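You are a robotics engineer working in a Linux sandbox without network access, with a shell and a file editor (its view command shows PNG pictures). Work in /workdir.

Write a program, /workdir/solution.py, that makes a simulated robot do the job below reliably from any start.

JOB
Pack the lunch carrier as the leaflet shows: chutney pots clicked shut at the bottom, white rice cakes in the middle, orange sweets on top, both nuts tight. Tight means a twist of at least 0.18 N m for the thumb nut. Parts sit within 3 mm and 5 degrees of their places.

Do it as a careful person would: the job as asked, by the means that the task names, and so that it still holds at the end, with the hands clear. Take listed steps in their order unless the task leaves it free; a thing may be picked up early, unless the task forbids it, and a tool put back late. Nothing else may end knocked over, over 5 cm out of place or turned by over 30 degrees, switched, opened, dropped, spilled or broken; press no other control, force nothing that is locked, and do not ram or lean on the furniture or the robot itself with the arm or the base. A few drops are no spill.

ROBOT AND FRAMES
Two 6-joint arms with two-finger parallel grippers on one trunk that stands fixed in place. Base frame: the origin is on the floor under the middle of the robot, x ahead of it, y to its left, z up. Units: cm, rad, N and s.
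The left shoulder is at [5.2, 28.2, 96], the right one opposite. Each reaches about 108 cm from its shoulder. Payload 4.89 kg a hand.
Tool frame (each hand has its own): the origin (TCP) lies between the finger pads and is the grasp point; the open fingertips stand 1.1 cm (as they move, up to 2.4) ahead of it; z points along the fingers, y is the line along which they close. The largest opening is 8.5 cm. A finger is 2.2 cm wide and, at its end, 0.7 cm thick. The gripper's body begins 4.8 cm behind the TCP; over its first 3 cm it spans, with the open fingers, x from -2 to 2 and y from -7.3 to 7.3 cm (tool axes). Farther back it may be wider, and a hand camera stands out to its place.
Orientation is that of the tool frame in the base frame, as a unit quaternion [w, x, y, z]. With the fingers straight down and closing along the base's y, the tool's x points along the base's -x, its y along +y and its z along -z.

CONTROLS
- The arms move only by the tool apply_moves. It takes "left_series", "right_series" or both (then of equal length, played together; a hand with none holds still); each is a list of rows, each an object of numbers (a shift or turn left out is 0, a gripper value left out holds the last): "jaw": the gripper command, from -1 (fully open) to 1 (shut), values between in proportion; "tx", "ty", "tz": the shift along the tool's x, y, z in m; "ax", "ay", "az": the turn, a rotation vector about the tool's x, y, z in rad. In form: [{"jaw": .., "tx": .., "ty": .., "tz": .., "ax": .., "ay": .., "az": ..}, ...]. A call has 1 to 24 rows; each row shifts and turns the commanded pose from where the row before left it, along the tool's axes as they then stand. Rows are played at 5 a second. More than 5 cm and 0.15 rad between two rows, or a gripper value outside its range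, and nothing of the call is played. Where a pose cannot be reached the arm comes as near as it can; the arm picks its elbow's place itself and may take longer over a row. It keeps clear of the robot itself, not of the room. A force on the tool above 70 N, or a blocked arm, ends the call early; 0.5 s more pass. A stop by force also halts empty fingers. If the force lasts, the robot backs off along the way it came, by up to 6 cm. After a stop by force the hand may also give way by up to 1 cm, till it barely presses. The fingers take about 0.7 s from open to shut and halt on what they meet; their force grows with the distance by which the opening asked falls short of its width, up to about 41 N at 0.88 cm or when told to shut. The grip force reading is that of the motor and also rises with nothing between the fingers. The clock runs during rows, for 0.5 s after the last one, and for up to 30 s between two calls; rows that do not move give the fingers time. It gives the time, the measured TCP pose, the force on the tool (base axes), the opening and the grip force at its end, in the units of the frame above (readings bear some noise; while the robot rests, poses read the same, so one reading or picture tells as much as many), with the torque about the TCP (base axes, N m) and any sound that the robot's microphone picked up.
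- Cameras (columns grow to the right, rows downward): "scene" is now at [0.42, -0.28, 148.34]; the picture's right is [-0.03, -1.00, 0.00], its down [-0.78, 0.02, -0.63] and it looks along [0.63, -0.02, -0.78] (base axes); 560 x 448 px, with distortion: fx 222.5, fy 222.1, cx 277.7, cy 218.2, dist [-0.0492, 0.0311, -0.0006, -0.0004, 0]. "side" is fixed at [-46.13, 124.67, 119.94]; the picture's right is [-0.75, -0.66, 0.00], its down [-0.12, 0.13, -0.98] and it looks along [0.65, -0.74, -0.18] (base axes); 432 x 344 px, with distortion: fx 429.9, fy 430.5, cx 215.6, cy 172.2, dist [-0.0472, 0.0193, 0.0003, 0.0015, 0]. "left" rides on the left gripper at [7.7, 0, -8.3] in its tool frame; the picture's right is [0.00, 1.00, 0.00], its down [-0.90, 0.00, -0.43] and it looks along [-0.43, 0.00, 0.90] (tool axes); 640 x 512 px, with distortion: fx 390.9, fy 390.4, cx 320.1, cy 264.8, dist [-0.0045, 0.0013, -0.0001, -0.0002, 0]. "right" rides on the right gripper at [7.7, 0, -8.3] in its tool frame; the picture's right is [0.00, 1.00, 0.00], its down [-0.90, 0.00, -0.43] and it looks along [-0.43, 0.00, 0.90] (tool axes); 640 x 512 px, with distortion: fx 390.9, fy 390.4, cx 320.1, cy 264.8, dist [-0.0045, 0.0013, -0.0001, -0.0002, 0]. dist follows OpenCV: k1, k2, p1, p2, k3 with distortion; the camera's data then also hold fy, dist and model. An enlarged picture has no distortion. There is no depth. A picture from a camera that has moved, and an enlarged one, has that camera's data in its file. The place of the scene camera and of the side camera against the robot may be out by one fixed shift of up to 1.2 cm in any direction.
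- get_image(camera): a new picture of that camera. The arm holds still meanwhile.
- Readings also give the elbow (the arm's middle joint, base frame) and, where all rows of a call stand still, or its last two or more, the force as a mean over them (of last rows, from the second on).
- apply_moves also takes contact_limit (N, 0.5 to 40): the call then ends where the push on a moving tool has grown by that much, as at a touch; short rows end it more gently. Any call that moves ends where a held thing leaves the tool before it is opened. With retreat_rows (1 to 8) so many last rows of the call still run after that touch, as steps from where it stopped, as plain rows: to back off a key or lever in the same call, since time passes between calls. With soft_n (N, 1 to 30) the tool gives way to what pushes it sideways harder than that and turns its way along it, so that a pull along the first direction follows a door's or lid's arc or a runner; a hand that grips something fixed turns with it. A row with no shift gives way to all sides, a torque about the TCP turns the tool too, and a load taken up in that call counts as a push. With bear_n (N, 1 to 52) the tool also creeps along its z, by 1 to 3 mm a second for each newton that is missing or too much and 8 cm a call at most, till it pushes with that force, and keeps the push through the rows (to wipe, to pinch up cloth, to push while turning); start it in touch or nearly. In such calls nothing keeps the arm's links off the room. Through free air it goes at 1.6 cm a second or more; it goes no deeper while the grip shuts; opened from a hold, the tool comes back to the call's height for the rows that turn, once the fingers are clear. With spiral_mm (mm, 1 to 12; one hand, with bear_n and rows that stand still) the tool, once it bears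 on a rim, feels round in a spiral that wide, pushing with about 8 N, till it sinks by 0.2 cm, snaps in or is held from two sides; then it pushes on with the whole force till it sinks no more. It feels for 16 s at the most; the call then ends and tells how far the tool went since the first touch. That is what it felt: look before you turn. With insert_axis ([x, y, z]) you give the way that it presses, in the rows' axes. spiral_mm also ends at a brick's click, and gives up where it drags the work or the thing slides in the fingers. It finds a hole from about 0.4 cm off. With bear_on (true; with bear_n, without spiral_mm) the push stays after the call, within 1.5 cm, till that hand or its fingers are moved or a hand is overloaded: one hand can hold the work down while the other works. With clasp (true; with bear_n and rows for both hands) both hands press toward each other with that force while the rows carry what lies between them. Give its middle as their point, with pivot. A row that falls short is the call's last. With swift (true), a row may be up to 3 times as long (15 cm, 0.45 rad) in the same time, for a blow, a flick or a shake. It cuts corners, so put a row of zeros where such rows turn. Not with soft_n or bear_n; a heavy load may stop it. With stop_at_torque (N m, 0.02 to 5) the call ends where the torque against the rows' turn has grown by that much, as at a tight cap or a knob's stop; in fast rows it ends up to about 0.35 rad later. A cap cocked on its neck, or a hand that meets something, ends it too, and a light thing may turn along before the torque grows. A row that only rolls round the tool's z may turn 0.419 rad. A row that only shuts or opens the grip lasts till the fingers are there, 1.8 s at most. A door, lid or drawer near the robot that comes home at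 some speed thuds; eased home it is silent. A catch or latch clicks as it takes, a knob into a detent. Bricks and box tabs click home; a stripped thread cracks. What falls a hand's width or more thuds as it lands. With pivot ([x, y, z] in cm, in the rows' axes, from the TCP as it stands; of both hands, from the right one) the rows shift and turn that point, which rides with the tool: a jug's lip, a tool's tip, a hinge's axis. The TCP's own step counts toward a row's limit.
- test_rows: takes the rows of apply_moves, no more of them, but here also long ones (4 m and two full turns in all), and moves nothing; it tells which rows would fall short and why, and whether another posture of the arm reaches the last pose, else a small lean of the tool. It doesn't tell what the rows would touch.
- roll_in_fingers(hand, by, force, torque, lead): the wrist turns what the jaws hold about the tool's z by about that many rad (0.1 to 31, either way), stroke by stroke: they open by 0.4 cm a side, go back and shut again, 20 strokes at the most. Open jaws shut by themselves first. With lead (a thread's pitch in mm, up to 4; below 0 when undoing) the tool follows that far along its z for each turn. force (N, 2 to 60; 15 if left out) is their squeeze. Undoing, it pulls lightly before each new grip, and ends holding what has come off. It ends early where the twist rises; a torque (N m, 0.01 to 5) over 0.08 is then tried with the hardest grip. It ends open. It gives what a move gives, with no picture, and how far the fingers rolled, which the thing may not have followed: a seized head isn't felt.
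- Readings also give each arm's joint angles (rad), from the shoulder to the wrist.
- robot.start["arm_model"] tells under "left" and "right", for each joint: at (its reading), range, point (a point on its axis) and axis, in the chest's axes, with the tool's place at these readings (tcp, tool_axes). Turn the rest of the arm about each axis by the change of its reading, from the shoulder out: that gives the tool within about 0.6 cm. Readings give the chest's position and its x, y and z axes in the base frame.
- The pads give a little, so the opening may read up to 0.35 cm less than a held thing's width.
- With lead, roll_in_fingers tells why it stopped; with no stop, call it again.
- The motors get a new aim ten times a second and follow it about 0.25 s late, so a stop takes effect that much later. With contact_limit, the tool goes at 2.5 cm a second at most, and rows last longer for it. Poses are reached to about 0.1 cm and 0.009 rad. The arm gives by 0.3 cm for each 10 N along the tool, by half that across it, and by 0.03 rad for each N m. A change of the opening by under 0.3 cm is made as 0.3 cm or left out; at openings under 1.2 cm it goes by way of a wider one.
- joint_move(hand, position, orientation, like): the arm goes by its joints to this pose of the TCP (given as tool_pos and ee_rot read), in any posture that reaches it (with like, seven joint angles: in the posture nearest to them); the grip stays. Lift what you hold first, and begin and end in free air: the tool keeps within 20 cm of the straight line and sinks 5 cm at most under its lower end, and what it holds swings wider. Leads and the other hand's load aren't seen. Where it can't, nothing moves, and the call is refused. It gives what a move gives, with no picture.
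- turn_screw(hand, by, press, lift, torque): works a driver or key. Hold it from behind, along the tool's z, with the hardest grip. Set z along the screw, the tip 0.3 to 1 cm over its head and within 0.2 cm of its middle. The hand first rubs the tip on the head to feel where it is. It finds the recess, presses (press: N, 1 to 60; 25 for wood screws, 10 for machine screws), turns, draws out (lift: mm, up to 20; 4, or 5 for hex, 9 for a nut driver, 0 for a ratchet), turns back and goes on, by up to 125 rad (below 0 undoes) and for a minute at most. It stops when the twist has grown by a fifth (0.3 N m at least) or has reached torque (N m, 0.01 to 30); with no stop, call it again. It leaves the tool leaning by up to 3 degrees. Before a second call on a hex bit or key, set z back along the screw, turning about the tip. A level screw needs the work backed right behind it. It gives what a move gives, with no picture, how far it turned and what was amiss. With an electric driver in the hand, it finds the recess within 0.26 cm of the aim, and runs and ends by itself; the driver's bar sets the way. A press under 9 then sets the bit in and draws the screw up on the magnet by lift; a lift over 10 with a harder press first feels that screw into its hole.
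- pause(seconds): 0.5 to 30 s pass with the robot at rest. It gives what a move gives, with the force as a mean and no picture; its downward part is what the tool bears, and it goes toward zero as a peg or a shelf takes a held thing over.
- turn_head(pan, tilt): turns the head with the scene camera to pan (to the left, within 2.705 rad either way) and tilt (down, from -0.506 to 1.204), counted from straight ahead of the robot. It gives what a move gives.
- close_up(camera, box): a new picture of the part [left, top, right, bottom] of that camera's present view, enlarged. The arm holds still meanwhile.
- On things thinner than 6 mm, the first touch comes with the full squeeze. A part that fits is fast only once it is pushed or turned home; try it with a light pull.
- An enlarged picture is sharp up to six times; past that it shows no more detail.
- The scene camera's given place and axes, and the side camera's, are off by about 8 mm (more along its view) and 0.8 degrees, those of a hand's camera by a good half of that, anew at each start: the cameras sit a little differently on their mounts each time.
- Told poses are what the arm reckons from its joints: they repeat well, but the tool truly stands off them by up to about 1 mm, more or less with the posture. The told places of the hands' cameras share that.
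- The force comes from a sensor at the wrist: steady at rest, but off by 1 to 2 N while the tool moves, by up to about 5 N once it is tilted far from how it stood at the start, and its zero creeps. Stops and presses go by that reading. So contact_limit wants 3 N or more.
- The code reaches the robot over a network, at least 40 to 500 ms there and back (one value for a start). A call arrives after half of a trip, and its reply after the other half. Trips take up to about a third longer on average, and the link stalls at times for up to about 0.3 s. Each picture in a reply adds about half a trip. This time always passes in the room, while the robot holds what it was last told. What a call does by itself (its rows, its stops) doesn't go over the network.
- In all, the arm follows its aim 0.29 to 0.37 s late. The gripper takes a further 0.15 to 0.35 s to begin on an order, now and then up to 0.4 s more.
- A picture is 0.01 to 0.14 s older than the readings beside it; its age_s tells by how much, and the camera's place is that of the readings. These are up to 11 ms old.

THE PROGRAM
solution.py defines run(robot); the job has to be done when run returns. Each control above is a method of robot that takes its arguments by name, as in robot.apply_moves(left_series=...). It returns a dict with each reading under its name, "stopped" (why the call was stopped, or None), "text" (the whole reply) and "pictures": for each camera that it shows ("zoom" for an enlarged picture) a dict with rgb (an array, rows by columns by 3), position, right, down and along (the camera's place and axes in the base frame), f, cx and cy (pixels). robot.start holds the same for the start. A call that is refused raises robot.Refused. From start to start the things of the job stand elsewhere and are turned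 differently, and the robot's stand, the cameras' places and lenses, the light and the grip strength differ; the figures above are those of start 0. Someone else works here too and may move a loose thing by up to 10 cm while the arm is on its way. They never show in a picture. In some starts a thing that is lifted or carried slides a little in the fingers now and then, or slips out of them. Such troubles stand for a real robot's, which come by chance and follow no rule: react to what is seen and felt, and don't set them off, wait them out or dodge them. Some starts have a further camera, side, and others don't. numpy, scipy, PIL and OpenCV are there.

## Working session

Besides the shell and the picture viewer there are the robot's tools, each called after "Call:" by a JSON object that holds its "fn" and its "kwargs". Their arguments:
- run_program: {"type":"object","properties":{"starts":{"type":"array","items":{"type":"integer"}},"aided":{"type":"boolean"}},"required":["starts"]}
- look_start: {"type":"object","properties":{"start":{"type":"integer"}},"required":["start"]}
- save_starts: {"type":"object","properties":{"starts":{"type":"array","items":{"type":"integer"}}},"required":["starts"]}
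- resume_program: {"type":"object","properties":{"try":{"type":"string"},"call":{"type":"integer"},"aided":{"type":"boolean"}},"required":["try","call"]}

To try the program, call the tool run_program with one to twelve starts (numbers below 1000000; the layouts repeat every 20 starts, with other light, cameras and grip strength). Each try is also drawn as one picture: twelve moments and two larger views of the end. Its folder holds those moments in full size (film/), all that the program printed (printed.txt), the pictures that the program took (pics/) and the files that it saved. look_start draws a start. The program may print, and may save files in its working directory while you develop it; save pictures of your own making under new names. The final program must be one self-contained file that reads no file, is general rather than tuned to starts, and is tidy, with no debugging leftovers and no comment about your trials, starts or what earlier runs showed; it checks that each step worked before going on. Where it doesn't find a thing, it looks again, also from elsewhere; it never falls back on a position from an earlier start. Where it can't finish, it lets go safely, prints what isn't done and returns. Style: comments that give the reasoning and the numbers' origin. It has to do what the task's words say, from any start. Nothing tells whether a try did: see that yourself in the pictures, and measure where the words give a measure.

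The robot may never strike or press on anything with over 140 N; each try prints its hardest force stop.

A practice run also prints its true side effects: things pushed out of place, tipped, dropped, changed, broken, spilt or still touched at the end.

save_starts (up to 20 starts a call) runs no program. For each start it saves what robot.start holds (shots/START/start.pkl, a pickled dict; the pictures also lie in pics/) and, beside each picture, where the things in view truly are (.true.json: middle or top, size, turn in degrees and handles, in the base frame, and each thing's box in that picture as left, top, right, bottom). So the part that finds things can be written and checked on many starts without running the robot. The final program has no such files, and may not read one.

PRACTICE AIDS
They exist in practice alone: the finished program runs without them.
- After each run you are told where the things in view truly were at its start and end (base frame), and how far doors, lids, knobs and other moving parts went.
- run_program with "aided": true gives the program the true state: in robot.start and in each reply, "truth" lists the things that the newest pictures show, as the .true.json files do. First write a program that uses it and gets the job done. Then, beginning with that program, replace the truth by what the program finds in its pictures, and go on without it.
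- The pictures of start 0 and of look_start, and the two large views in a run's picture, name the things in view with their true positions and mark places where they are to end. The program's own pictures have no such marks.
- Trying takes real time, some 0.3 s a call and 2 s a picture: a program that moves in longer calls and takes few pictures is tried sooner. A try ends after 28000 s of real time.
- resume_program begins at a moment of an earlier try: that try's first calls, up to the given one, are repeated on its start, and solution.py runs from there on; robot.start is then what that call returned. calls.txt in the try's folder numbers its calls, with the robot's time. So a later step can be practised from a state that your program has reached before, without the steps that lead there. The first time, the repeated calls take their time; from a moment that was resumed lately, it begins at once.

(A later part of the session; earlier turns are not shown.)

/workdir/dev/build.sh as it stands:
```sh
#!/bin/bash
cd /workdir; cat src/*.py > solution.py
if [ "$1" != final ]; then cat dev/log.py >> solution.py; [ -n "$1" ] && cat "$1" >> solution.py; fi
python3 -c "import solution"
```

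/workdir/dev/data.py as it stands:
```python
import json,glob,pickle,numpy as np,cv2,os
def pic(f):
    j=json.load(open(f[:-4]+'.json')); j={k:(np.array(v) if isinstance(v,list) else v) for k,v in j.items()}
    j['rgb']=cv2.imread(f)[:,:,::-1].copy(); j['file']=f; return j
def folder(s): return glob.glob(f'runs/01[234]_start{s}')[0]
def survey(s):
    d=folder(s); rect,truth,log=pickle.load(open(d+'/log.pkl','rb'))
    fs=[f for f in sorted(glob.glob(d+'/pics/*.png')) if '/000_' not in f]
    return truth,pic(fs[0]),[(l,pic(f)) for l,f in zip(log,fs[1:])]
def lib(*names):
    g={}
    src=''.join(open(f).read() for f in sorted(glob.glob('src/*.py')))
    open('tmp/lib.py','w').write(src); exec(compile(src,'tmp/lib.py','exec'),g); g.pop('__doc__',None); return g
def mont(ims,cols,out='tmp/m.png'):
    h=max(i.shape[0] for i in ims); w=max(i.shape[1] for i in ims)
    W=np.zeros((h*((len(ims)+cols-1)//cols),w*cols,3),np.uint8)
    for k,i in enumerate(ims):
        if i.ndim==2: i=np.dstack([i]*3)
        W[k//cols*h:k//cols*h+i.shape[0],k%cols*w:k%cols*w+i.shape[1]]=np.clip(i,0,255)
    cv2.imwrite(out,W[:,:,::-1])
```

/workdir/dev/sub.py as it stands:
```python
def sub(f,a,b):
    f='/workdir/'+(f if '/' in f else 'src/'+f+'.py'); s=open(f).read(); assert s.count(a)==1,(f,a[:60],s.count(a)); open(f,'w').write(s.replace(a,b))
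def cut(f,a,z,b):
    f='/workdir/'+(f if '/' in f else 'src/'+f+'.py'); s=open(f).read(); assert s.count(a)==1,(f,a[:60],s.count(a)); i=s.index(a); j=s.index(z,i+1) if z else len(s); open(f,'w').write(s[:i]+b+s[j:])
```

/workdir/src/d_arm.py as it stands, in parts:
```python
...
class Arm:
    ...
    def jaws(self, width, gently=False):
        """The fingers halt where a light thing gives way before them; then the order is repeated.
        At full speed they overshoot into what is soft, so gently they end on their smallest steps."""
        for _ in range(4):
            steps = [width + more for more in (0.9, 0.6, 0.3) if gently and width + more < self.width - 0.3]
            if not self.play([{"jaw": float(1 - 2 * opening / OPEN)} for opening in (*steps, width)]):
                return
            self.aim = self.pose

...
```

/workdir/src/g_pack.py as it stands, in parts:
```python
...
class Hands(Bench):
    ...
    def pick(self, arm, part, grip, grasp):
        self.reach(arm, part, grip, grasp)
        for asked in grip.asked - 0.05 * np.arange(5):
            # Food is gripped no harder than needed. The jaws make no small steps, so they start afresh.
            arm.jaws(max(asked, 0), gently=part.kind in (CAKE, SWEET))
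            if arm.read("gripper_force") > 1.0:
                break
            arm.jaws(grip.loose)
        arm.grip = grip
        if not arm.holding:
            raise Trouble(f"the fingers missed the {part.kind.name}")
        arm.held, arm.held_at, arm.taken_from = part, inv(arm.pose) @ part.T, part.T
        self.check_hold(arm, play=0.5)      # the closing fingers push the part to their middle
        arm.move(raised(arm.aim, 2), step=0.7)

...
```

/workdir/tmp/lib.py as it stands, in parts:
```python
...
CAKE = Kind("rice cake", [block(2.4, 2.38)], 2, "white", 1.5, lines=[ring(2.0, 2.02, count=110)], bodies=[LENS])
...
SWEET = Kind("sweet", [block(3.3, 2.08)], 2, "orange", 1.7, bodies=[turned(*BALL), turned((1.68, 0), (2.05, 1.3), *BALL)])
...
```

View /workdir/runs/055_start2/film.png

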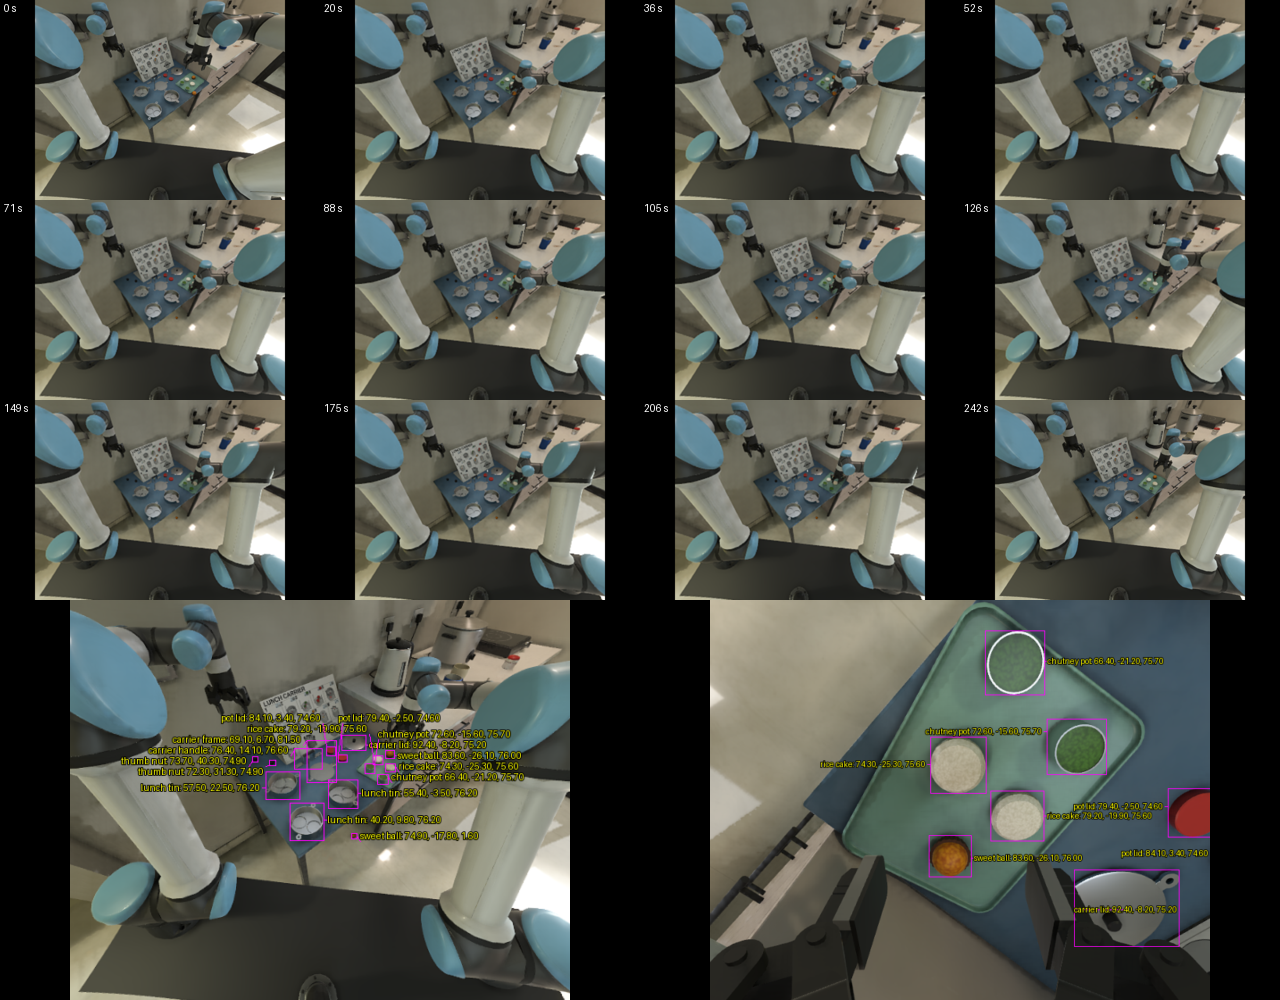

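```bash
cd /workdir && cat > tmp/e.py <<'EOF'
import sys; sys.path.insert(0,'dev')
from sub import *
sub('g_pack','gently=part.kind in (CAKE, SWEET))','gently=part.kind is CAKE)')
sub('d_arm','At full speed they overshoot into what is soft, so gently they end on their smallest steps.','At full speed they overshoot into a soft cake, so gently they end on their smallest steps.')
EOF
python3 tmp/e.py; cat dev/both.sh; export OMP_NUM_THREADS=1; timeout 560 dev/both.sh dev/fake.py 2>&1 | tail -25 | cut -c1-160
```

```text
#!/bin/bash
export OMP_NUM_THREADS=1 OPENBLAS_NUM_THREADS=1; cd /workdir
python3 $1 $(seq 0 9) > tmp/a.txt 2>&1 & python3 $1 $(seq 10 19) > tmp/b.txt 2>&1; wait; cat tmp/a.txt tmp/b.txt
0 [4, 4]|tin R0 0.2|pot R0 1.4|pot R0 1.2|lid R0 2.5|lid R0 2.8|*hand L0 1.0|tin L0 0.2|cake R0 2.0|cake R0 2.0|tin L0 0.2|swee R0 2.0|swee R0 2.1|lid R10 1.5|h
1 [4, 4]|tin L0 0.2|pot R0 1.2|pot R0 1.5|lid R0 2.6|lid R10 2.8|*hand L0 0.4|tin L0 0.2|cake R0 2.0|cake R0 2.0|tin L0 0.2|swee R0 1.5|*swee R40 4.9|swee R0 1.
2 [4, 4]|tin R0 0.2|pot R0 1.3|pot R0 1.6|lid L0 2.4|lid R0 2.5|*hand L0 0.3|tin L0 0.2|cake R0 2.0|cake R0 2.0|tin L0 0.2|swee R0 1.5|swee R0 1.7|lid R10 1.3|h
3 [4, 4]|tin L0 0.2|pot R0 1.3|pot R0 1.9|lid R0 2.3|lid R0 2.5|tin L0 0.2|cake R0 2.0|cake R0 2.2|tin L0 0.2|swee R0 1.5|swee R10 4.6|lid R0 0.5|hand L10 1.4|n
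4 [4, 4]|tin L0 0.2|pot L0 1.3|pot R0 1.2|lid R0 2.4|lid R0 2.5|*hand L0 0.1|tin L0 0.2|cake R0 2.0|cake R0 2.1|tin L0 0.2|swee R0 1.5|swee R0 1.5|lid R0 0.7|ha
5 [4, 4]|tin L0 0.2|pot R0 1.5|pot R0 1.8|lid R0 2.4|lid R0 2.3|*hand L0 1.8|tin L0 0.2|cake R0 2.0|cake R0 2.0|tin L0 0.2|swee R0 1.5|swee R-10 2.9|lid R0 1.1|
6 [4, 4]|tin L0 0.2|pot R0 1.3|pot R0 1.3|lid R0 2.4|lid R0 2.5|*hand L0 0.0|tin L0 0.2|cake R0 2.0|cake R0 2.2|tin L0 0.2|swee R0 1.6|swee R0 1.6|lid R0 0.5|ha
7 [4, 4]|tin R0 0.2|pot R0 1.3|pot R0 1.7|lid R0 2.4|lid R0 2.8|*hand L0 0.7|tin L0 0.2|cake R0 2.0|cake R0 2.0|tin L0 0.2|swee R0 2.0|swee R10 3.3|lid R10 1.5|
8 [4, 4]|tin L0 0.2|pot R0 1.3|pot R0 1.7|lid R0 2.6|lid R0 2.8|*hand L0 0.8|tin L0 0.2|cake R0 2.0|cake R0 2.0|tin L0 0.2|swee R0 1.5|swee R0 1.5|lid R10 1.3|h
9 [4, 4]|tin L0 0.2|pot R0 1.3|pot R0 1.6|lid R0 2.4|lid R0 2.9|*hand L0 0.2|tin L0 0.2|cake R0 2.0|cake R0 2.0|tin L0 0.2|swee R0 1.5|swee R-10 3.3|lid R10 1.3
10 [4, 4]|tin R0 0.2|pot R0 1.3|pot R0 1.3|lid R0 2.3|lid L10 3.2|*hand L0 0.1|tin L0 0.2|cake R0 2.0|cake R0 2.0|tin L0 0.2|swee R0 1.5|swee R0 1.5|lid R10 1.6
11 [4, 4]|tin L0 0.2|pot R0 1.3|pot R0 1.7|lid R0 2.6|lid R20 3.6|tin L0 0.2|cake R0 2.0|cake R0 2.0|tin L0 0.2|swee R0 1.5|swee R10 3.4|*lid R40 3.8|lid R0 0.5
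12 [4, 4]|tin L0 0.2|pot R0 1.5|pot R0 1.7|lid R0 2.4|lid R0 2.4|*hand L0 0.2|tin L0 0.2|cake R0 2.0|cake R0 2.0|tin L0 0.2|swee R0 1.5|swee R10 3.7|lid R0 0.5|
13 [4, 4]|tin L0 0.2|pot R0 1.3|pot R0 1.5|lid L0 2.4|lid R0 2.5|*hand L0 0.1|tin L0 0.2|cake R0 2.0|cake R0 2.0|tin L0 0.2|swee R0 1.6|swee R10 3.1|lid R20 1.8
14 [4, 4]|tin L0 0.2|pot R0 2.1|pot R0 2.1|lid L0 2.4|lid R0 2.4|*hand L0 0.0|tin L0 0.2|cake R0 2.0|cake R0 2.0|tin L0 0.2|swee R0 1.5|swee R0 1.9|lid R0 1.0|h
15 [4, 4]|*hand L0 0.2|tin L0 0.2|pot R0 1.5|pot R0 1.2|lid R0 2.3|lid R0 2.7|tin L0 0.2|cake R0 2.0|cake R0 2.0|tin L0 0.2|swee R10 3.0|swee R10 4.1|lid R10 1.
16 [4, 4]|tin L0 0.2|pot R0 1.5|pot R0 1.6|lid R0 2.3|lid R0 2.6|*hand L0 0.6|tin L0 0.2|cake R0 2.0|cake R0 2.1|tin L0 0.2|swee R0 2.1|swee R0 2.2|lid R10 1.2|
17 [3, 3]|tin L0 0.2|pot R0 1.4|pot R0 1.3|lid R0 2.4|lid R20 3.8|*hand L0 0.4|tin L0 0.2|cake R0 2.0|cake R0 2.0|tin L0 0.2|swee R0 1.5|swee R10 3.2|lid R20 2.
18 [4, 4]|tin L0 0.2|pot R0 1.3|pot R0 1.3|lid R0 2.4|lid R0 2.7|*hand L0 0.3|tin L0 0.2|cake R0 2.0|cake R0 2.0|tin L0 0.2|swee R0 2.6|swee R10 3.1|lid R10 1.3
19 [4, 4]|tin L0 0.2|pot R0 1.2|pot R0 1.3|lid R0 2.4|lid R0 2.3|*hand L0 0.1|tin L0 0.2|cake R0 2.0|cake R0 2.0|tin L0 0.2|swee R0 2.8|swee R10 3.4|lid R0 0.5|
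```

```bash
cd /workdir && grep -ci "error\|Traceback\|Trouble" tmp/a.txt tmp/b.txt; dev/build.sh final && cp solution.py dev/final_056.py && diff dev/final_051.py solution.py
```

```text
tmp/a.txt:0
tmp/b.txt:0
829,830c829,831
<     def jaws(self, width):
<         """The fingers halt where a light thing gives way before them; then the order is repeated."""
---
>     def jaws(self, width, gently=False):
>         """The fingers halt where a light thing gives way before them; then the order is repeated.
>         At full speed they overshoot into a soft cake, so gently they end on their smallest steps."""
832c833,834
<             if not self.play([{"jaw": float(1 - 2 * width / OPEN)}]):
---
>             steps = [width + more for more in (0.9, 0.6, 0.3) if gently and width + more < self.width - 0.3]
>             if not self.play([{"jaw": float(1 - 2 * opening / OPEN)} for opening in (*steps, width)]):
1341c1343
<             arm.jaws(max(asked, 0))
---
>             arm.jaws(max(asked, 0), gently=part.kind is CAKE)
```

Call:
{"fn": "run_program", "kwargs": {"starts": [70,71,72,73,74,75,76,77,78,79]}}

```text
start 70: the program ran to its end; ended at 1341 s after 815 calls; force stops 0; side effects: none; picture: runs/056_start70/film.png
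truly, at the start (base frame, cm): carrier frame middle [71.0, 3.5, 81.5], turned -50.0 degrees; lunch tin middle [59.1, -8.3, 76.2], turned 43.0 degrees; lunch tin middle [45.6, 5.8, 76.2], turned -44.0 degrees; lunch tin middle [55.7, 16.9, 76.2], turned -40.0 degrees; carrier lid middle [95.1, -12.4, 75.2], turned -46.0 degrees; carrier handle middle [80.2, 10.2, 76.6], turned -39.0 degrees; chutney pot middle [71.0, -18.8, 75.7], turned 127.0 degrees; rice cake middle [75.8, -25.1, 75.6], turned 127.0 degrees; sweet ball middle [80.6, -31.4, 76.0], turned 127.0 degrees; chutney pot middle [77.4, -14.0, 75.7], turned 127.0 degrees; rice cake middle [82.2, -20.3, 75.6], turned 127.0 degrees; sweet ball middle [87.0, -26.6, 76.0], turned 127.0 degrees; pot lid middle [83.7, -5.0, 74.6], turned 142.0 degrees; thumb nut middle [68.8, 37.0, 74.9], turned -110.0 degrees; pot lid middle [89.0, 0.7, 74.6], turned 151.0 degrees; thumb nut middle [67.9, 21.2, 74.9], turned 29.0 degrees
truly, at the end (base frame, cm): carrier frame middle [71.0, 3.6, 81.5], turned -50.0 degrees; lunch tin middle [71.1, 3.6, 76.8], turned -50.0 degrees; lunch tin middle [71.0, 3.6, 80.9], turned -50.0 degrees; lunch tin middle [71.0, 3.6, 85.0], turned -50.0 degrees; carrier lid middle [71.0, 3.6, 88.0], turned -50.0 degrees; carrier handle middle [71.0, 3.7, 90.2], turned -50.0 degrees; chutney pot middle [73.4, 5.6, 76.3], turned -172.0 degrees; rice cake middle [73.3, 5.5, 80.3], turned 168.0 degrees; sweet ball middle [68.7, 1.7, 84.8], turned -172.0 degrees; chutney pot middle [68.9, 1.7, 76.3], turned -173.0 degrees; rice cake middle [68.8, 1.7, 80.3], turned 169.0 degrees; sweet ball middle [73.3, 5.6, 84.8], turned -172.0 degrees; pot lid middle [73.4, 5.6, 77.4], turned 163.0 degrees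; thumb nut middle [75.8, -2.1, 88.9], turned 165.0 degrees; pot lid middle [68.9, 1.7, 77.5], turned -149.0 degrees; thumb nut middle [66.2, 9.2, 88.9], turned -69.0 degrees
The carrier is packed.

start 71: the program ran to its end; ended at 1689 s after 860 calls; force stops 0; side effects: none; picture: runs/056_start71/film.png
truly, at the start (base frame, cm): carrier frame middle [76.4, 0.5, 81.5], turned -49.0 degrees; lunch tin middle [65.1, -11.8, 76.2], turned 129.0 degrees; lunch tin middle [47.6, 2.4, 76.2], turned -67.0 degrees; lunch tin middle [61.8, 14.4, 76.2], turned -49.0 degrees; carrier lid middle [106.3, -11.2, 75.2], turned -41.0 degrees; carrier handle middle [79.3, 13.7, 76.6], turned -47.0 degrees; chutney pot middle [76.4, -23.9, 75.7], turned 136.0 degrees; rice cake middle [82.2, -29.3, 75.6], turned 136.0 degrees; sweet ball middle [87.9, -34.8, 76.0], turned 136.0 degrees; chutney pot middle [83.4, -15.9, 75.7], turned -54.0 degrees; rice cake middle [88.4, -24.8, 75.6], turned -58.0 degrees; sweet ball middle [96.0, -27.9, 76.0], turned -31.0 degrees; pot lid middle [86.6, -8.3, 74.6], turned 139.0 degrees; thumb nut middle [63.7, 28.2, 74.9], turned 99.0 degrees; pot lid middle [94.2, -4.1, 74.6], turned 21.0 degrees; thumb nut middle [68.1, 22.7, 74.9], turned 124.0 degrees
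truly, at the end (base frame, cm): carrier frame middle [76.4, 0.5, 81.5], turned -49.0 degrees; lunch tin middle [76.4, 0.6, 76.8], turned 131.0 degrees; lunch tin middle [76.4, 0.6, 85.0], turned -49.0 degrees; lunch tin middle [76.4, 0.5, 80.9], turned -49.0 degrees; carrier lid middle [76.3, 0.6, 88.0], turned -49.0 degrees; carrier handle middle [76.4, 0.5, 90.2], turned -49.0 degrees; chutney pot middle [78.8, 2.6, 76.3], turned -173.0 degrees; rice cake middle [74.2, -1.5, 80.3], turned 168.0 degrees; sweet ball middle [78.6, 2.5, 84.8], turned -176.0 degrees; chutney pot middle [74.2, -1.4, 76.3], turned 28.0 degrees; rice cake middle [78.7, 2.6, 80.3], turned -37.0 degrees; sweet ball middle [74.1, -1.3, 84.8], turned 60.0 degrees; pot lid middle [78.8, 2.6, 77.4], turned 180.0 degrees; thumb nut middle [71.6, 6.1, 88.9], turned 8.0 degrees; pot lid middle [74.2, -1.4, 77.5], turned 31.0 degrees; thumb nut middle [81.3, -5.1, 88.9], turned -13.0 degrees
Trouble: the sweet is not where it was.
The carrier is packed.

start 72: the program ran to its end; ended at 1434 s after 796 calls; force stops 0; side effects: none; picture: runs/056_start72/film.png
truly, at the start (base frame, cm): carrier frame middle [63.5, -3.3, 81.5], turned -55.0 degrees; lunch tin middle [52.9, -16.5, 76.2], turned -50.0 degrees; lunch tin middle [39.0, -3.0, 76.2], turned -46.0 degrees; lunch tin middle [51.8, 12.8, 76.2], turned 135.0 degrees; carrier lid middle [89.1, -19.8, 75.2], turned -45.0 degrees; carrier handle middle [72.6, 1.7, 76.6], turned -44.0 degrees; chutney pot middle [65.1, -26.7, 75.7], turned -81.0 degrees; rice cake middle [72.1, -33.6, 75.6], turned 135.0 degrees; sweet ball middle [77.6, -39.2, 76.0], turned 135.0 degrees; chutney pot middle [73.6, -20.0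, 75.7], turned -73.0 degrees; rice cake middle [77.7, -28.0, 75.6], turned 135.0 degrees; sweet ball middle [86.4, -33.1, 76.0], turned -95.0 degrees; pot lid middle [76.0, -13.1, 74.6], turned 135.0 degrees; thumb nut middle [68.0, 27.4, 74.9], turned -173.0 degrees; pot lid middle [82.2, -8.7, 74.6], turned 124.0 degrees; thumb nut middle [57.6, 25.8, 74.9], turned 127.0 degrees
truly, at the end (base frame, cm): carrier frame middle [63.5, -3.4, 81.5], turned -55.0 degrees; lunch tin middle [63.4, -3.3, 76.8], turned -55.0 degrees; lunch tin middle [63.4, -3.4, 80.9], turned -55.0 degrees; lunch tin middle [63.4, -3.4, 85.0], turned 125.0 degrees; carrier lid middle [63.4, -3.4, 88.0], turned -56.0 degrees; carrier handle middle [63.5, -3.3, 90.2], turned -55.0 degrees; chutney pot middle [65.9, -1.5, 76.3], turned -7.0 degrees; rice cake middle [60.9, -5.1, 80.3], turned 160.0 degrees; sweet ball middle [65.9, -1.7, 84.8], turned 180.0 degrees; chutney pot middle [61.0, -5.0, 76.3], turned 1.0 degrees; rice cake middle [65.9, -1.6, 80.3], turned 160.0 degrees; thumb nut middle [59.3, 2.7, 88.9], turned 100.0 degrees; pot lid middle [61.0, -5.0, 77.4], turned 88.0 degrees; thumb nut middle [67.7, -9.5, 88.9], turned 47.0 degrees; light switch rocker middle [62.5, 48.4, 119.3], turned to 7.0 degrees (shut -7.0, open 7.0)
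truly, parts that move: light switch rocker turns from -7 (shut) to 7 (open) degrees: 7 at the start, 7 to 7 on the way, 7 at the end
The carrier is packed.

start 73: the program ran to its end; ended at 1699 s after 872 calls; force stops 0; side effects: none; picture: runs/056_start73/film.png
truly, at the start (base frame, cm): carrier frame middle [67.9, 13.2, 81.5], turned -51.0 degrees; lunch tin middle [54.5, 4.8, 76.2], turned -52.0 degrees; lunch tin middle [40.0, 17.0, 76.2], turned 31.0 degrees; lunch tin middle [54.4, 27.6, 76.2], turned -45.0 degrees; carrier lid middle [93.1, -3.4, 75.2], turned -48.0 degrees; carrier handle middle [76.5, 20.7, 76.6], turned -45.0 degrees; chutney pot middle [68.3, -10.6, 75.7], turned 17.0 degrees; rice cake middle [73.1, -15.1, 75.6], turned 133.0 degrees; sweet ball middle [80.4, -22.1, 76.0], turned -170.0 degrees; chutney pot middle [73.5, -3.9, 75.7], turned 133.0 degrees; rice cake middle [78.9, -9.6, 75.6], turned 133.0 degrees; sweet ball middle [84.3, -15.4, 76.0], turned 133.0 degrees; pot lid middle [78.7, 4.7, 74.6], turned 130.0 degrees; thumb nut middle [69.4, 45.5, 74.9], turned -172.0 degrees; pot lid middle [85.2, 8.1, 74.6], turned 117.0 degrees; thumb nut middle [59.8, 36.5, 74.9], turned 23.0 degrees
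truly, at the end (base frame, cm): carrier frame middle [67.9, 13.2, 81.5], turned -51.0 degrees; lunch tin middle [67.9, 13.2, 76.8], turned -50.0 degrees; lunch tin middle [67.8, 13.2, 80.9], turned -50.0 degrees; lunch tin middle [67.8, 13.3, 85.0], turned -50.0 degrees; carrier lid middle [72.0, 14.6, 88.4], turned -52.0 degrees; carrier handle middle [71.3, 15.2, 90.6], turned -52.0 degrees; chutney pot middle [65.6, 11.4, 76.3], turned 47.0 degrees; rice cake middle [70.2, 15.2, 80.3], turned 164.0 degrees; sweet ball middle [65.3, 11.3, 84.8], turned -79.0 degrees; chutney pot middle [70.3, 15.1, 76.3], turned -177.0 degrees; rice cake middle [65.6, 11.3, 80.3], turned 173.0 degrees; sweet ball middle [70.1, 15.2, 84.8], turned -107.0 degrees; thumb nut middle [69.3, 20.8, 75.3], turned -74.0 degrees; pot lid middle [70.3, 15.1, 77.4], turned 167.0 degrees; thumb nut middle [76.1, 9.2, 89.3], turned -52.0 degrees; light switch rocker middle [66.1, 66.1, 119.3], turned to 7.0 degrees (shut -7.0, open 7.0)
truly, parts that move: light switch rocker turns from -7 (shut) to 7 (open) degrees: 7 at the start, 7 to 7 on the way, 7 at the end
Trouble: the tin has slipped out.
Trouble: the carrier lid has slipped out.
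Trouble: the thumb nut is not in its place.
Trouble: the fingers have slid off the handle.
Trouble: the carrier is not in sight.
Trouble: the carrier is not in sight.
Trouble: the carrier is not in sight.
Trouble: the carrier is not in sight.
Trouble: the carrier is not in sight.
Trouble: the carrier is not in sight.
Trouble: the carrier is not in sight.
Trouble: the carrier is not in sight.
Trouble: the carrier is not in sight.
Not done: tightening a thumb nut (step 15), tightening a thumb nut (step 14).

start 74: the program ran to its end; ended at 1902 s after 872 calls; force stops 0; side effects: none; picture: runs/056_start74/film.png
truly, at the start (base frame, cm): carrier frame middle [64.1, 9.2, 81.5], turned -40.0 degrees; lunch tin middle [53.2, -2.1, 76.2], turned -43.0 degrees; lunch tin middle [37.4, 13.1, 76.2], turned -41.0 degrees; lunch tin middle [52.3, 27.0, 76.2], turned -54.0 degrees; carrier lid middle [88.6, -6.0, 75.2], turned -33.0 degrees; carrier handle middle [72.4, 18.9, 76.6], turned -43.0 degrees; chutney pot middle [61.6, -15.1, 75.7], turned -53.0 degrees; rice cake middle [68.8, -20.1, 75.6], turned 132.0 degrees; sweet ball middle [65.6, -27.0, 75.7], turned -76.0 degrees; chutney pot middle [69.9, -6.4, 75.7], turned 61.0 degrees; rice cake middle [74.7, -14.7, 75.6], turned 132.0 degrees; sweet ball middle [78.2, -22.2, 76.0], turned -33.0 degrees; pot lid middle [75.6, 0.7, 74.6], turned -132.0 degrees; thumb nut middle [60.7, 44.9, 74.9], turned 27.0 degrees; pot lid middle [81.3, 6.1, 74.6], turned -142.0 degrees; thumb nut middle [65.0, 41.2, 74.9], turned 114.0 degrees
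truly, at the end (base frame, cm): carrier frame middle [64.1, 9.3, 81.5], turned -40.0 degrees; lunch tin middle [64.1, 9.3, 76.8], turned -40.0 degrees; lunch tin middle [64.2, 9.3, 80.9], turned -40.0 degrees; lunch tin middle [64.1, 9.4, 85.0], turned -40.0 degrees; carrier lid middle [64.1, 9.4, 88.0], turned -40.0 degrees; carrier handle middle [64.2, 9.3, 90.2], turned -40.0 degrees; chutney pot middle [62.3, 7.1, 76.3], turned -13.0 degrees; rice cake middle [66.2, 11.6, 80.3], turned 153.0 degrees; sweet ball middle [62.2, 7.1, 84.8], turned -67.0 degrees; chutney pot middle [66.1, 11.6, 76.3], turned 90.0 degrees; rice cake middle [62.3, 7.1, 80.3], turned 112.0 degrees; sweet ball middle [66.1, 11.7, 84.8], turned 37.0 degrees; pot lid middle [62.3, 7.1, 77.4], turned -92.0 degrees; thumb nut middle [69.8, 4.5, 88.9], turned -18.0 degrees; pot lid middle [66.1, 11.6, 77.4], turned -132.0 degrees; thumb nut middle [58.5, 14.0, 88.9], turned -74.0 degrees
Trouble: the tin is not where it was.
The carrier is packed.

start 75: the program ran to its end; ended at 1718 s after 854 calls; force stops 0; side effects: none; picture: runs/056_start75/film.png
truly, at the start (base frame, cm): carrier frame middle [68.9, 1.5, 81.5], turned -44.0 degrees; lunch tin middle [57.1, -11.5, 76.2], turned -55.0 degrees; lunch tin middle [43.4, 3.2, 76.2], turned -50.0 degrees; lunch tin middle [54.4, 13.4, 76.2], turned -45.0 degrees; carrier lid middle [94.5, -17.9, 75.2], turned -46.0 degrees; carrier handle middle [76.2, 6.9, 76.6], turned -45.0 degrees; chutney pot middle [68.2, -24.7, 75.7], turned -145.0 degrees; rice cake middle [72.7, -31.8, 75.6], turned 135.0 degrees; sweet ball middle [77.2, -39.7, 76.0], turned 24.0 degrees; chutney pot middle [72.8, -20.6,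 75.7], turned 135.0 degrees; rice cake middle [78.4, -26.2, 75.6], turned 135.0 degrees; sweet ball middle [85.4, -33.1, 76.0], turned -129.0 degrees; pot lid middle [81.1, -9.4, 74.6], turned 137.0 degrees; thumb nut middle [60.9, 32.3, 74.9], turned 127.0 degrees; pot lid middle [88.0, -6.0, 74.6], turned 134.0 degrees; thumb nut middle [59.2, 24.5, 74.9], turned 85.0 degrees
truly, at the end (base frame, cm): carrier frame middle [69.0, 1.5, 81.5], turned -44.0 degrees; lunch tin middle [69.1, 1.5, 80.9], turned -44.0 degrees; lunch tin middle [69.1, 1.6, 76.8], turned -44.0 degrees; lunch tin middle [69.0, 1.6, 85.0], turned -44.0 degrees; carrier lid middle [69.1, 1.5, 88.0], turned -44.0 degrees; carrier handle middle [69.1, 1.6, 90.2], turned -44.0 degrees; chutney pot middle [67.0, -0.5, 76.3], turned -69.0 degrees; rice cake middle [67.0, -0.6, 80.3], turned 170.0 degrees; sweet ball middle [67.0, -0.6, 84.8], turned 110.0 degrees; chutney pot middle [71.2, 3.8, 76.3], turned -169.0 degrees; rice cake middle [71.1, 3.6, 80.3], turned 174.0 degrees; sweet ball middle [71.0, 3.7, 84.8], turned -33.0 degrees; pot lid middle [71.2, 3.8, 77.4], turned 173.0 degrees; thumb nut middle [74.3, -3.6, 88.9], turned 58.0 degrees; pot lid middle [67.0, -0.5, 77.4], turned 122.0 degrees; thumb nut middle [63.7, 6.7, 88.9], turned -3.0 degrees
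Trouble: the handle has slipped out.
The carrier is packed.

start 76: the program ran to its end; ended at 2225 s after 1108 calls; force stops 0; side effects: none; picture: runs/056_start76/film.png
truly, at the start (base frame, cm): carrier frame middle [67.4, -0.1, 81.5], turned -50.0 degrees; lunch tin middle [58.2, -13.3, 76.2], turned -45.0 degrees; lunch tin middle [43.1, 0.9, 76.2], turned 127.0 degrees; lunch tin middle [53.3, 14.0, 76.2], turned -48.0 degrees; carrier lid middle [94.3, -17.2, 75.2], turned -44.0 degrees; carrier handle middle [73.5, 7.6, 76.6], turned -48.0 degrees; chutney pot middle [67.8, -28.1, 75.7], turned -98.0 degrees; rice cake middle [74.6, -30.7, 75.6], turned 139.0 degrees; sweet ball middle [78.9, -37.4, 76.0], turned -38.0 degrees; chutney pot middle [74.9, -16.9, 75.7], turned -8.0 degrees; rice cake middle [79.9, -24.7, 75.6], turned 139.0 degrees; sweet ball middle [88.1, -28.0, 76.0], turned 71.0 degrees; pot lid middle [79.7, -8.7, 74.6], turned 141.0 degrees; thumb nut middle [58.6, 26.1, 74.9], turned -136.0 degrees; pot lid middle [86.3, -3.6, 74.6], turned 151.0 degrees; thumb nut middle [68.9, 28.0, 74.9], turned 171.0 degrees
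truly, at the end (base frame, cm): carrier frame middle [67.5, -0.1, 81.5], turned -50.0 degrees; lunch tin middle [67.5, -0.1, 76.8], turned -50.0 degrees; lunch tin middle [67.5, -0.1, 80.9], turned 130.0 degrees; lunch tin middle [67.5, -0.1, 85.0], turned -50.0 degrees; carrier lid middle [71.0, 0.9, 88.4], turned -51.0 degrees; carrier handle middle [71.2, 0.9, 90.6], turned -51.0 degrees; chutney pot middle [65.2, -2.0, 76.3], turned -17.0 degrees; rice cake middle [65.2, -2.1, 80.3], turned 99.0 degrees; sweet ball middle [65.2, -2.1, 84.8], turned -48.0 degrees; chutney pot middle [69.8, 1.9, 76.3], turned 72.0 degrees; rice cake middle [69.8, 1.9, 80.3], turned 160.0 degrees; sweet ball middle [69.8, 1.8, 84.8], turned 151.0 degrees; pot lid middle [69.8, 1.9, 77.4], turned 161.0 degrees; thumb nut middle [76.1, -4.9, 89.3], turned -6.0 degrees; pot lid middle [65.2, -2.0, 77.4], turned 160.0 degrees; thumb nut middle [66.7, 6.8, 89.3], turned -43.0 degrees
Trouble: the carrier lid has slipped out.
Trouble: the thumb nut is not in its place.
Trouble: the fingers missed the thumb nut.
Trouble: the thumb nut is not in its place.
Trouble: the handle is not where it was.
Trouble: the carrier is not in sight.
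Trouble: the carrier is not in sight.
Trouble: the carrier is not in sight.
Trouble: the thumb nut is not in its place.
Trouble: the carrier is not in sight.
Trouble: the thumb nut is not in its place.
Trouble: the carrier is not where it was.
Not done: tightening a thumb nut (step 15), tightening a thumb nut (step 14).

start 77: the program ran to its end; ended at 1495 s after 851 calls; force stops 0; side effects: none; picture: runs/056_start77/film.png
truly, at the start (base frame, cm): carrier frame middle [77.1, -3.3, 81.5], turned -49.0 degrees; lunch tin middle [67.1, -15.8, 76.2], turned -54.0 degrees; lunch tin middle [53.0, -0.2, 76.2], turned -47.0 degrees; lunch tin middle [62.3, 11.7, 76.2], turned 139.0 degrees; carrier lid middle [102.6, -20.1, 75.2], turned -34.0 degrees; carrier handle middle [86.7, 4.3, 76.6], turned -40.0 degrees; chutney pot middle [78.7, -27.8, 75.7], turned -110.0 degrees; rice cake middle [83.1, -34.3, 75.6], turned 134.0 degrees; sweet ball middle [88.6, -39.9, 76.0], turned 134.0 degrees; chutney pot middle [83.2, -23.1, 75.7], turned 134.0 degrees; rice cake middle [88.8, -28.7, 75.6], turned 134.0 degrees; sweet ball middle [95.1, -36.6, 76.0], turned 115.0 degrees; pot lid middle [88.1, -11.9, 74.6], turned 142.0 degrees; thumb nut middle [71.0, 25.7, 74.9], turned 175.0 degrees; pot lid middle [95.5, -6.2, 74.6], turned 138.0 degrees; thumb nut middle [83.1, 26.1, 74.9], turned 79.0 degrees
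truly, at the end (base frame, cm): carrier frame middle [77.2, -3.2, 81.5], turned -50.0 degrees; lunch tin middle [77.2, -3.1, 76.8], turned -50.0 degrees; lunch tin middle [77.1, -3.2, 80.9], turned -50.0 degrees; lunch tin middle [77.1, -3.2, 85.0], turned 130.0 degrees; carrier lid middle [77.2, -3.2, 88.0], turned -49.0 degrees; carrier handle middle [77.2, -3.2, 90.2], turned -50.0 degrees; chutney pot middle [79.5, -1.3, 76.3], turned 10.0 degrees; rice cake middle [74.7, -5.1, 80.3], turned 174.0 degrees; sweet ball middle [79.4, -1.2, 84.8], turned -175.0 degrees; chutney pot middle [75.0, -5.0, 76.3], turned -175.0 degrees; rice cake middle [79.4, -1.2, 80.3], turned 166.0 degrees; sweet ball middle [74.9, -5.1, 84.8], turned -155.0 degrees; pot lid middle [79.5, -1.3, 77.4], turned 171.0 degrees; thumb nut middle [81.9, -8.9, 88.9], turned 116.0 degrees; pot lid middle [75.0, -5.0, 77.4], turned 139.0 degrees; thumb nut middle [72.4, 2.4, 88.9], turned 28.0 degrees
Trouble: the thumb nut is not where it was.
The carrier is packed.

start 78: the program ran to its end; ended at 1630 s after 916 calls; force stops 0; side effects: none; picture: runs/056_start78/film.png
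truly, at the start (base frame, cm): carrier frame middle [72.3, -3.8, 81.5], turned -37.0 degrees; lunch tin middle [59.8, -15.4, 76.2], turned -50.0 degrees; lunch tin middle [41.9, -0.5, 76.2], turned -15.0 degrees; lunch tin middle [57.9, 9.1, 76.2], turned -45.0 degrees; carrier lid middle [95.6, -19.4, 75.2], turned -46.0 degrees; carrier handle middle [79.8, 3.4, 76.6], turned -45.0 degrees; chutney pot middle [71.0, -27.5, 75.7], turned 132.0 degrees; rice cake middle [76.4, -33.3, 75.6], turned 132.0 degrees; sweet ball middle [80.4, -40.4, 76.0], turned -32.0 degrees; chutney pot middle [76.9, -22.1, 75.7], turned 132.0 degrees; rice cake middle [82.3, -27.9, 75.6], turned 132.0 degrees; sweet ball middle [88.7, -35.7, 76.0], turned 119.0 degrees; pot lid middle [83.6, -13.4, 74.6], turned 131.0 degrees; thumb nut middle [70.1, 24.0, 74.9], turned -51.0 degrees; pot lid middle [88.8, -8.4, 74.6], turned 131.0 degrees; thumb nut middle [68.5, 16.8, 74.9], turned 159.0 degrees
truly, at the end (base frame, cm): carrier frame middle [72.4, -3.8, 81.5], turned -37.0 degrees; lunch tin middle [72.4, -3.8, 76.8], turned -38.0 degrees; lunch tin middle [72.4, -3.8, 85.0], turned -38.0 degrees; lunch tin middle [72.4, -3.8, 80.9], turned -38.0 degrees; carrier lid middle [72.5, -3.7, 88.0], turned -38.0 degrees; carrier handle middle [72.5, -3.8, 90.2], turned -38.0 degrees; chutney pot middle [70.7, -6.1, 76.3], turned -163.0 degrees; rice cake middle [70.7, -6.0, 80.3], turned -176.0 degrees; sweet ball middle [74.3, -1.4, 84.8], turned -21.0 degrees; chutney pot middle [74.2, -1.3, 76.3], turned -162.0 degrees; rice cake middle [74.2, -1.3, 80.3], turned 175.0 degrees; sweet ball middle [70.5, -6.1, 84.8], turned -138.0 degrees; pot lid middle [74.2, -1.3, 77.4],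 turned 174.0 degrees; thumb nut middle [66.5, 0.7, 88.9], turned -131.0 degrees; pot lid middle [70.7, -6.1, 77.4], turned 113.0 degrees; thumb nut middle [78.3, -8.3, 88.9], turned 64.0 degrees
Trouble: the handle has slipped out.
The carrier is packed.

start 79: the program ran to its end; ended at 1696 s after 787 calls; force stops 0; side effects: none; picture: runs/056_start79/film.png
truly, at the start (base frame, cm): carrier frame middle [63.1, -4.1, 81.5], turned -46.0 degrees; lunch tin middle [53.2, -15.5, 76.2], turned -50.0 degrees; lunch tin middle [39.6, -0.7, 76.2], turned -40.0 degrees; lunch tin middle [50.7, 11.6, 76.2], turned -47.0 degrees; carrier lid middle [88.4, -19.0, 75.2], turned -49.0 degrees; carrier handle middle [70.2, 4.1, 76.6], turned -56.0 degrees; chutney pot middle [58.6, -32.2, 75.3], turned -6.0 degrees; rice cake middle [69.4, -32.6, 75.6], turned 132.0 degrees; sweet ball middle [75.4, -40.0, 76.0], turned -114.0 degrees; chutney pot middle [70.0, -21.4, 75.7], turned 132.0 degrees; rice cake middle [75.3, -27.3, 75.6], turned 132.0 degrees; sweet ball middle [82.2, -32.9, 76.0], turned 147.0 degrees; pot lid middle [76.0, -13.1, 74.6], turned 135.0 degrees; thumb nut middle [63.4, 24.2, 74.9], turned 152.0 degrees; pot lid middle [79.2, -6.6, 74.6], turned 157.0 degrees; thumb nut middle [65.3, 17.1, 74.9], turned 164.0 degrees
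truly, at the end (base frame, cm): carrier frame middle [63.1, -4.1, 81.5], turned -46.0 degrees; lunch tin middle [63.1, -4.1, 76.8], turned -47.0 degrees; lunch tin middle [63.1, -4.1, 80.9], turned -46.0 degrees; lunch tin middle [63.1, -4.1, 85.0], turned -47.0 degrees; carrier lid middle [63.1, -4.1, 88.0], turned -46.0 degrees; carrier handle middle [63.1, -4.1, 90.2], turned -46.0 degrees; chutney pot middle [65.4, -1.9, 76.3], turned -2.0 degrees; rice cake middle [61.0, -6.2, 80.3], turned 175.0 degrees; sweet ball middle [65.3, -2.1, 84.8], turned -21.0 degrees; chutney pot middle [61.0, -6.1, 76.3], turned -175.0 degrees; rice cake middle [65.2, -2.0, 80.3], turned 166.0 degrees; thumb nut middle [68.2, -9.5, 88.9], turned 101.0 degrees; pot lid middle [61.0, -6.1, 77.4], turned -150.0 degrees; thumb nut middle [58.0, 1.2, 88.9], turned 121.0 degrees; light switch rocker middle [62.5, 48.4, 119.3], turned to 7.0 degrees (shut -7.0, open 7.0)
truly, parts that move: light switch rocker turns from -7 (shut) to 7 (open) degrees: 7 at the start, 7 to 7 on the way, 7 at the end
The carrier is packed.
```

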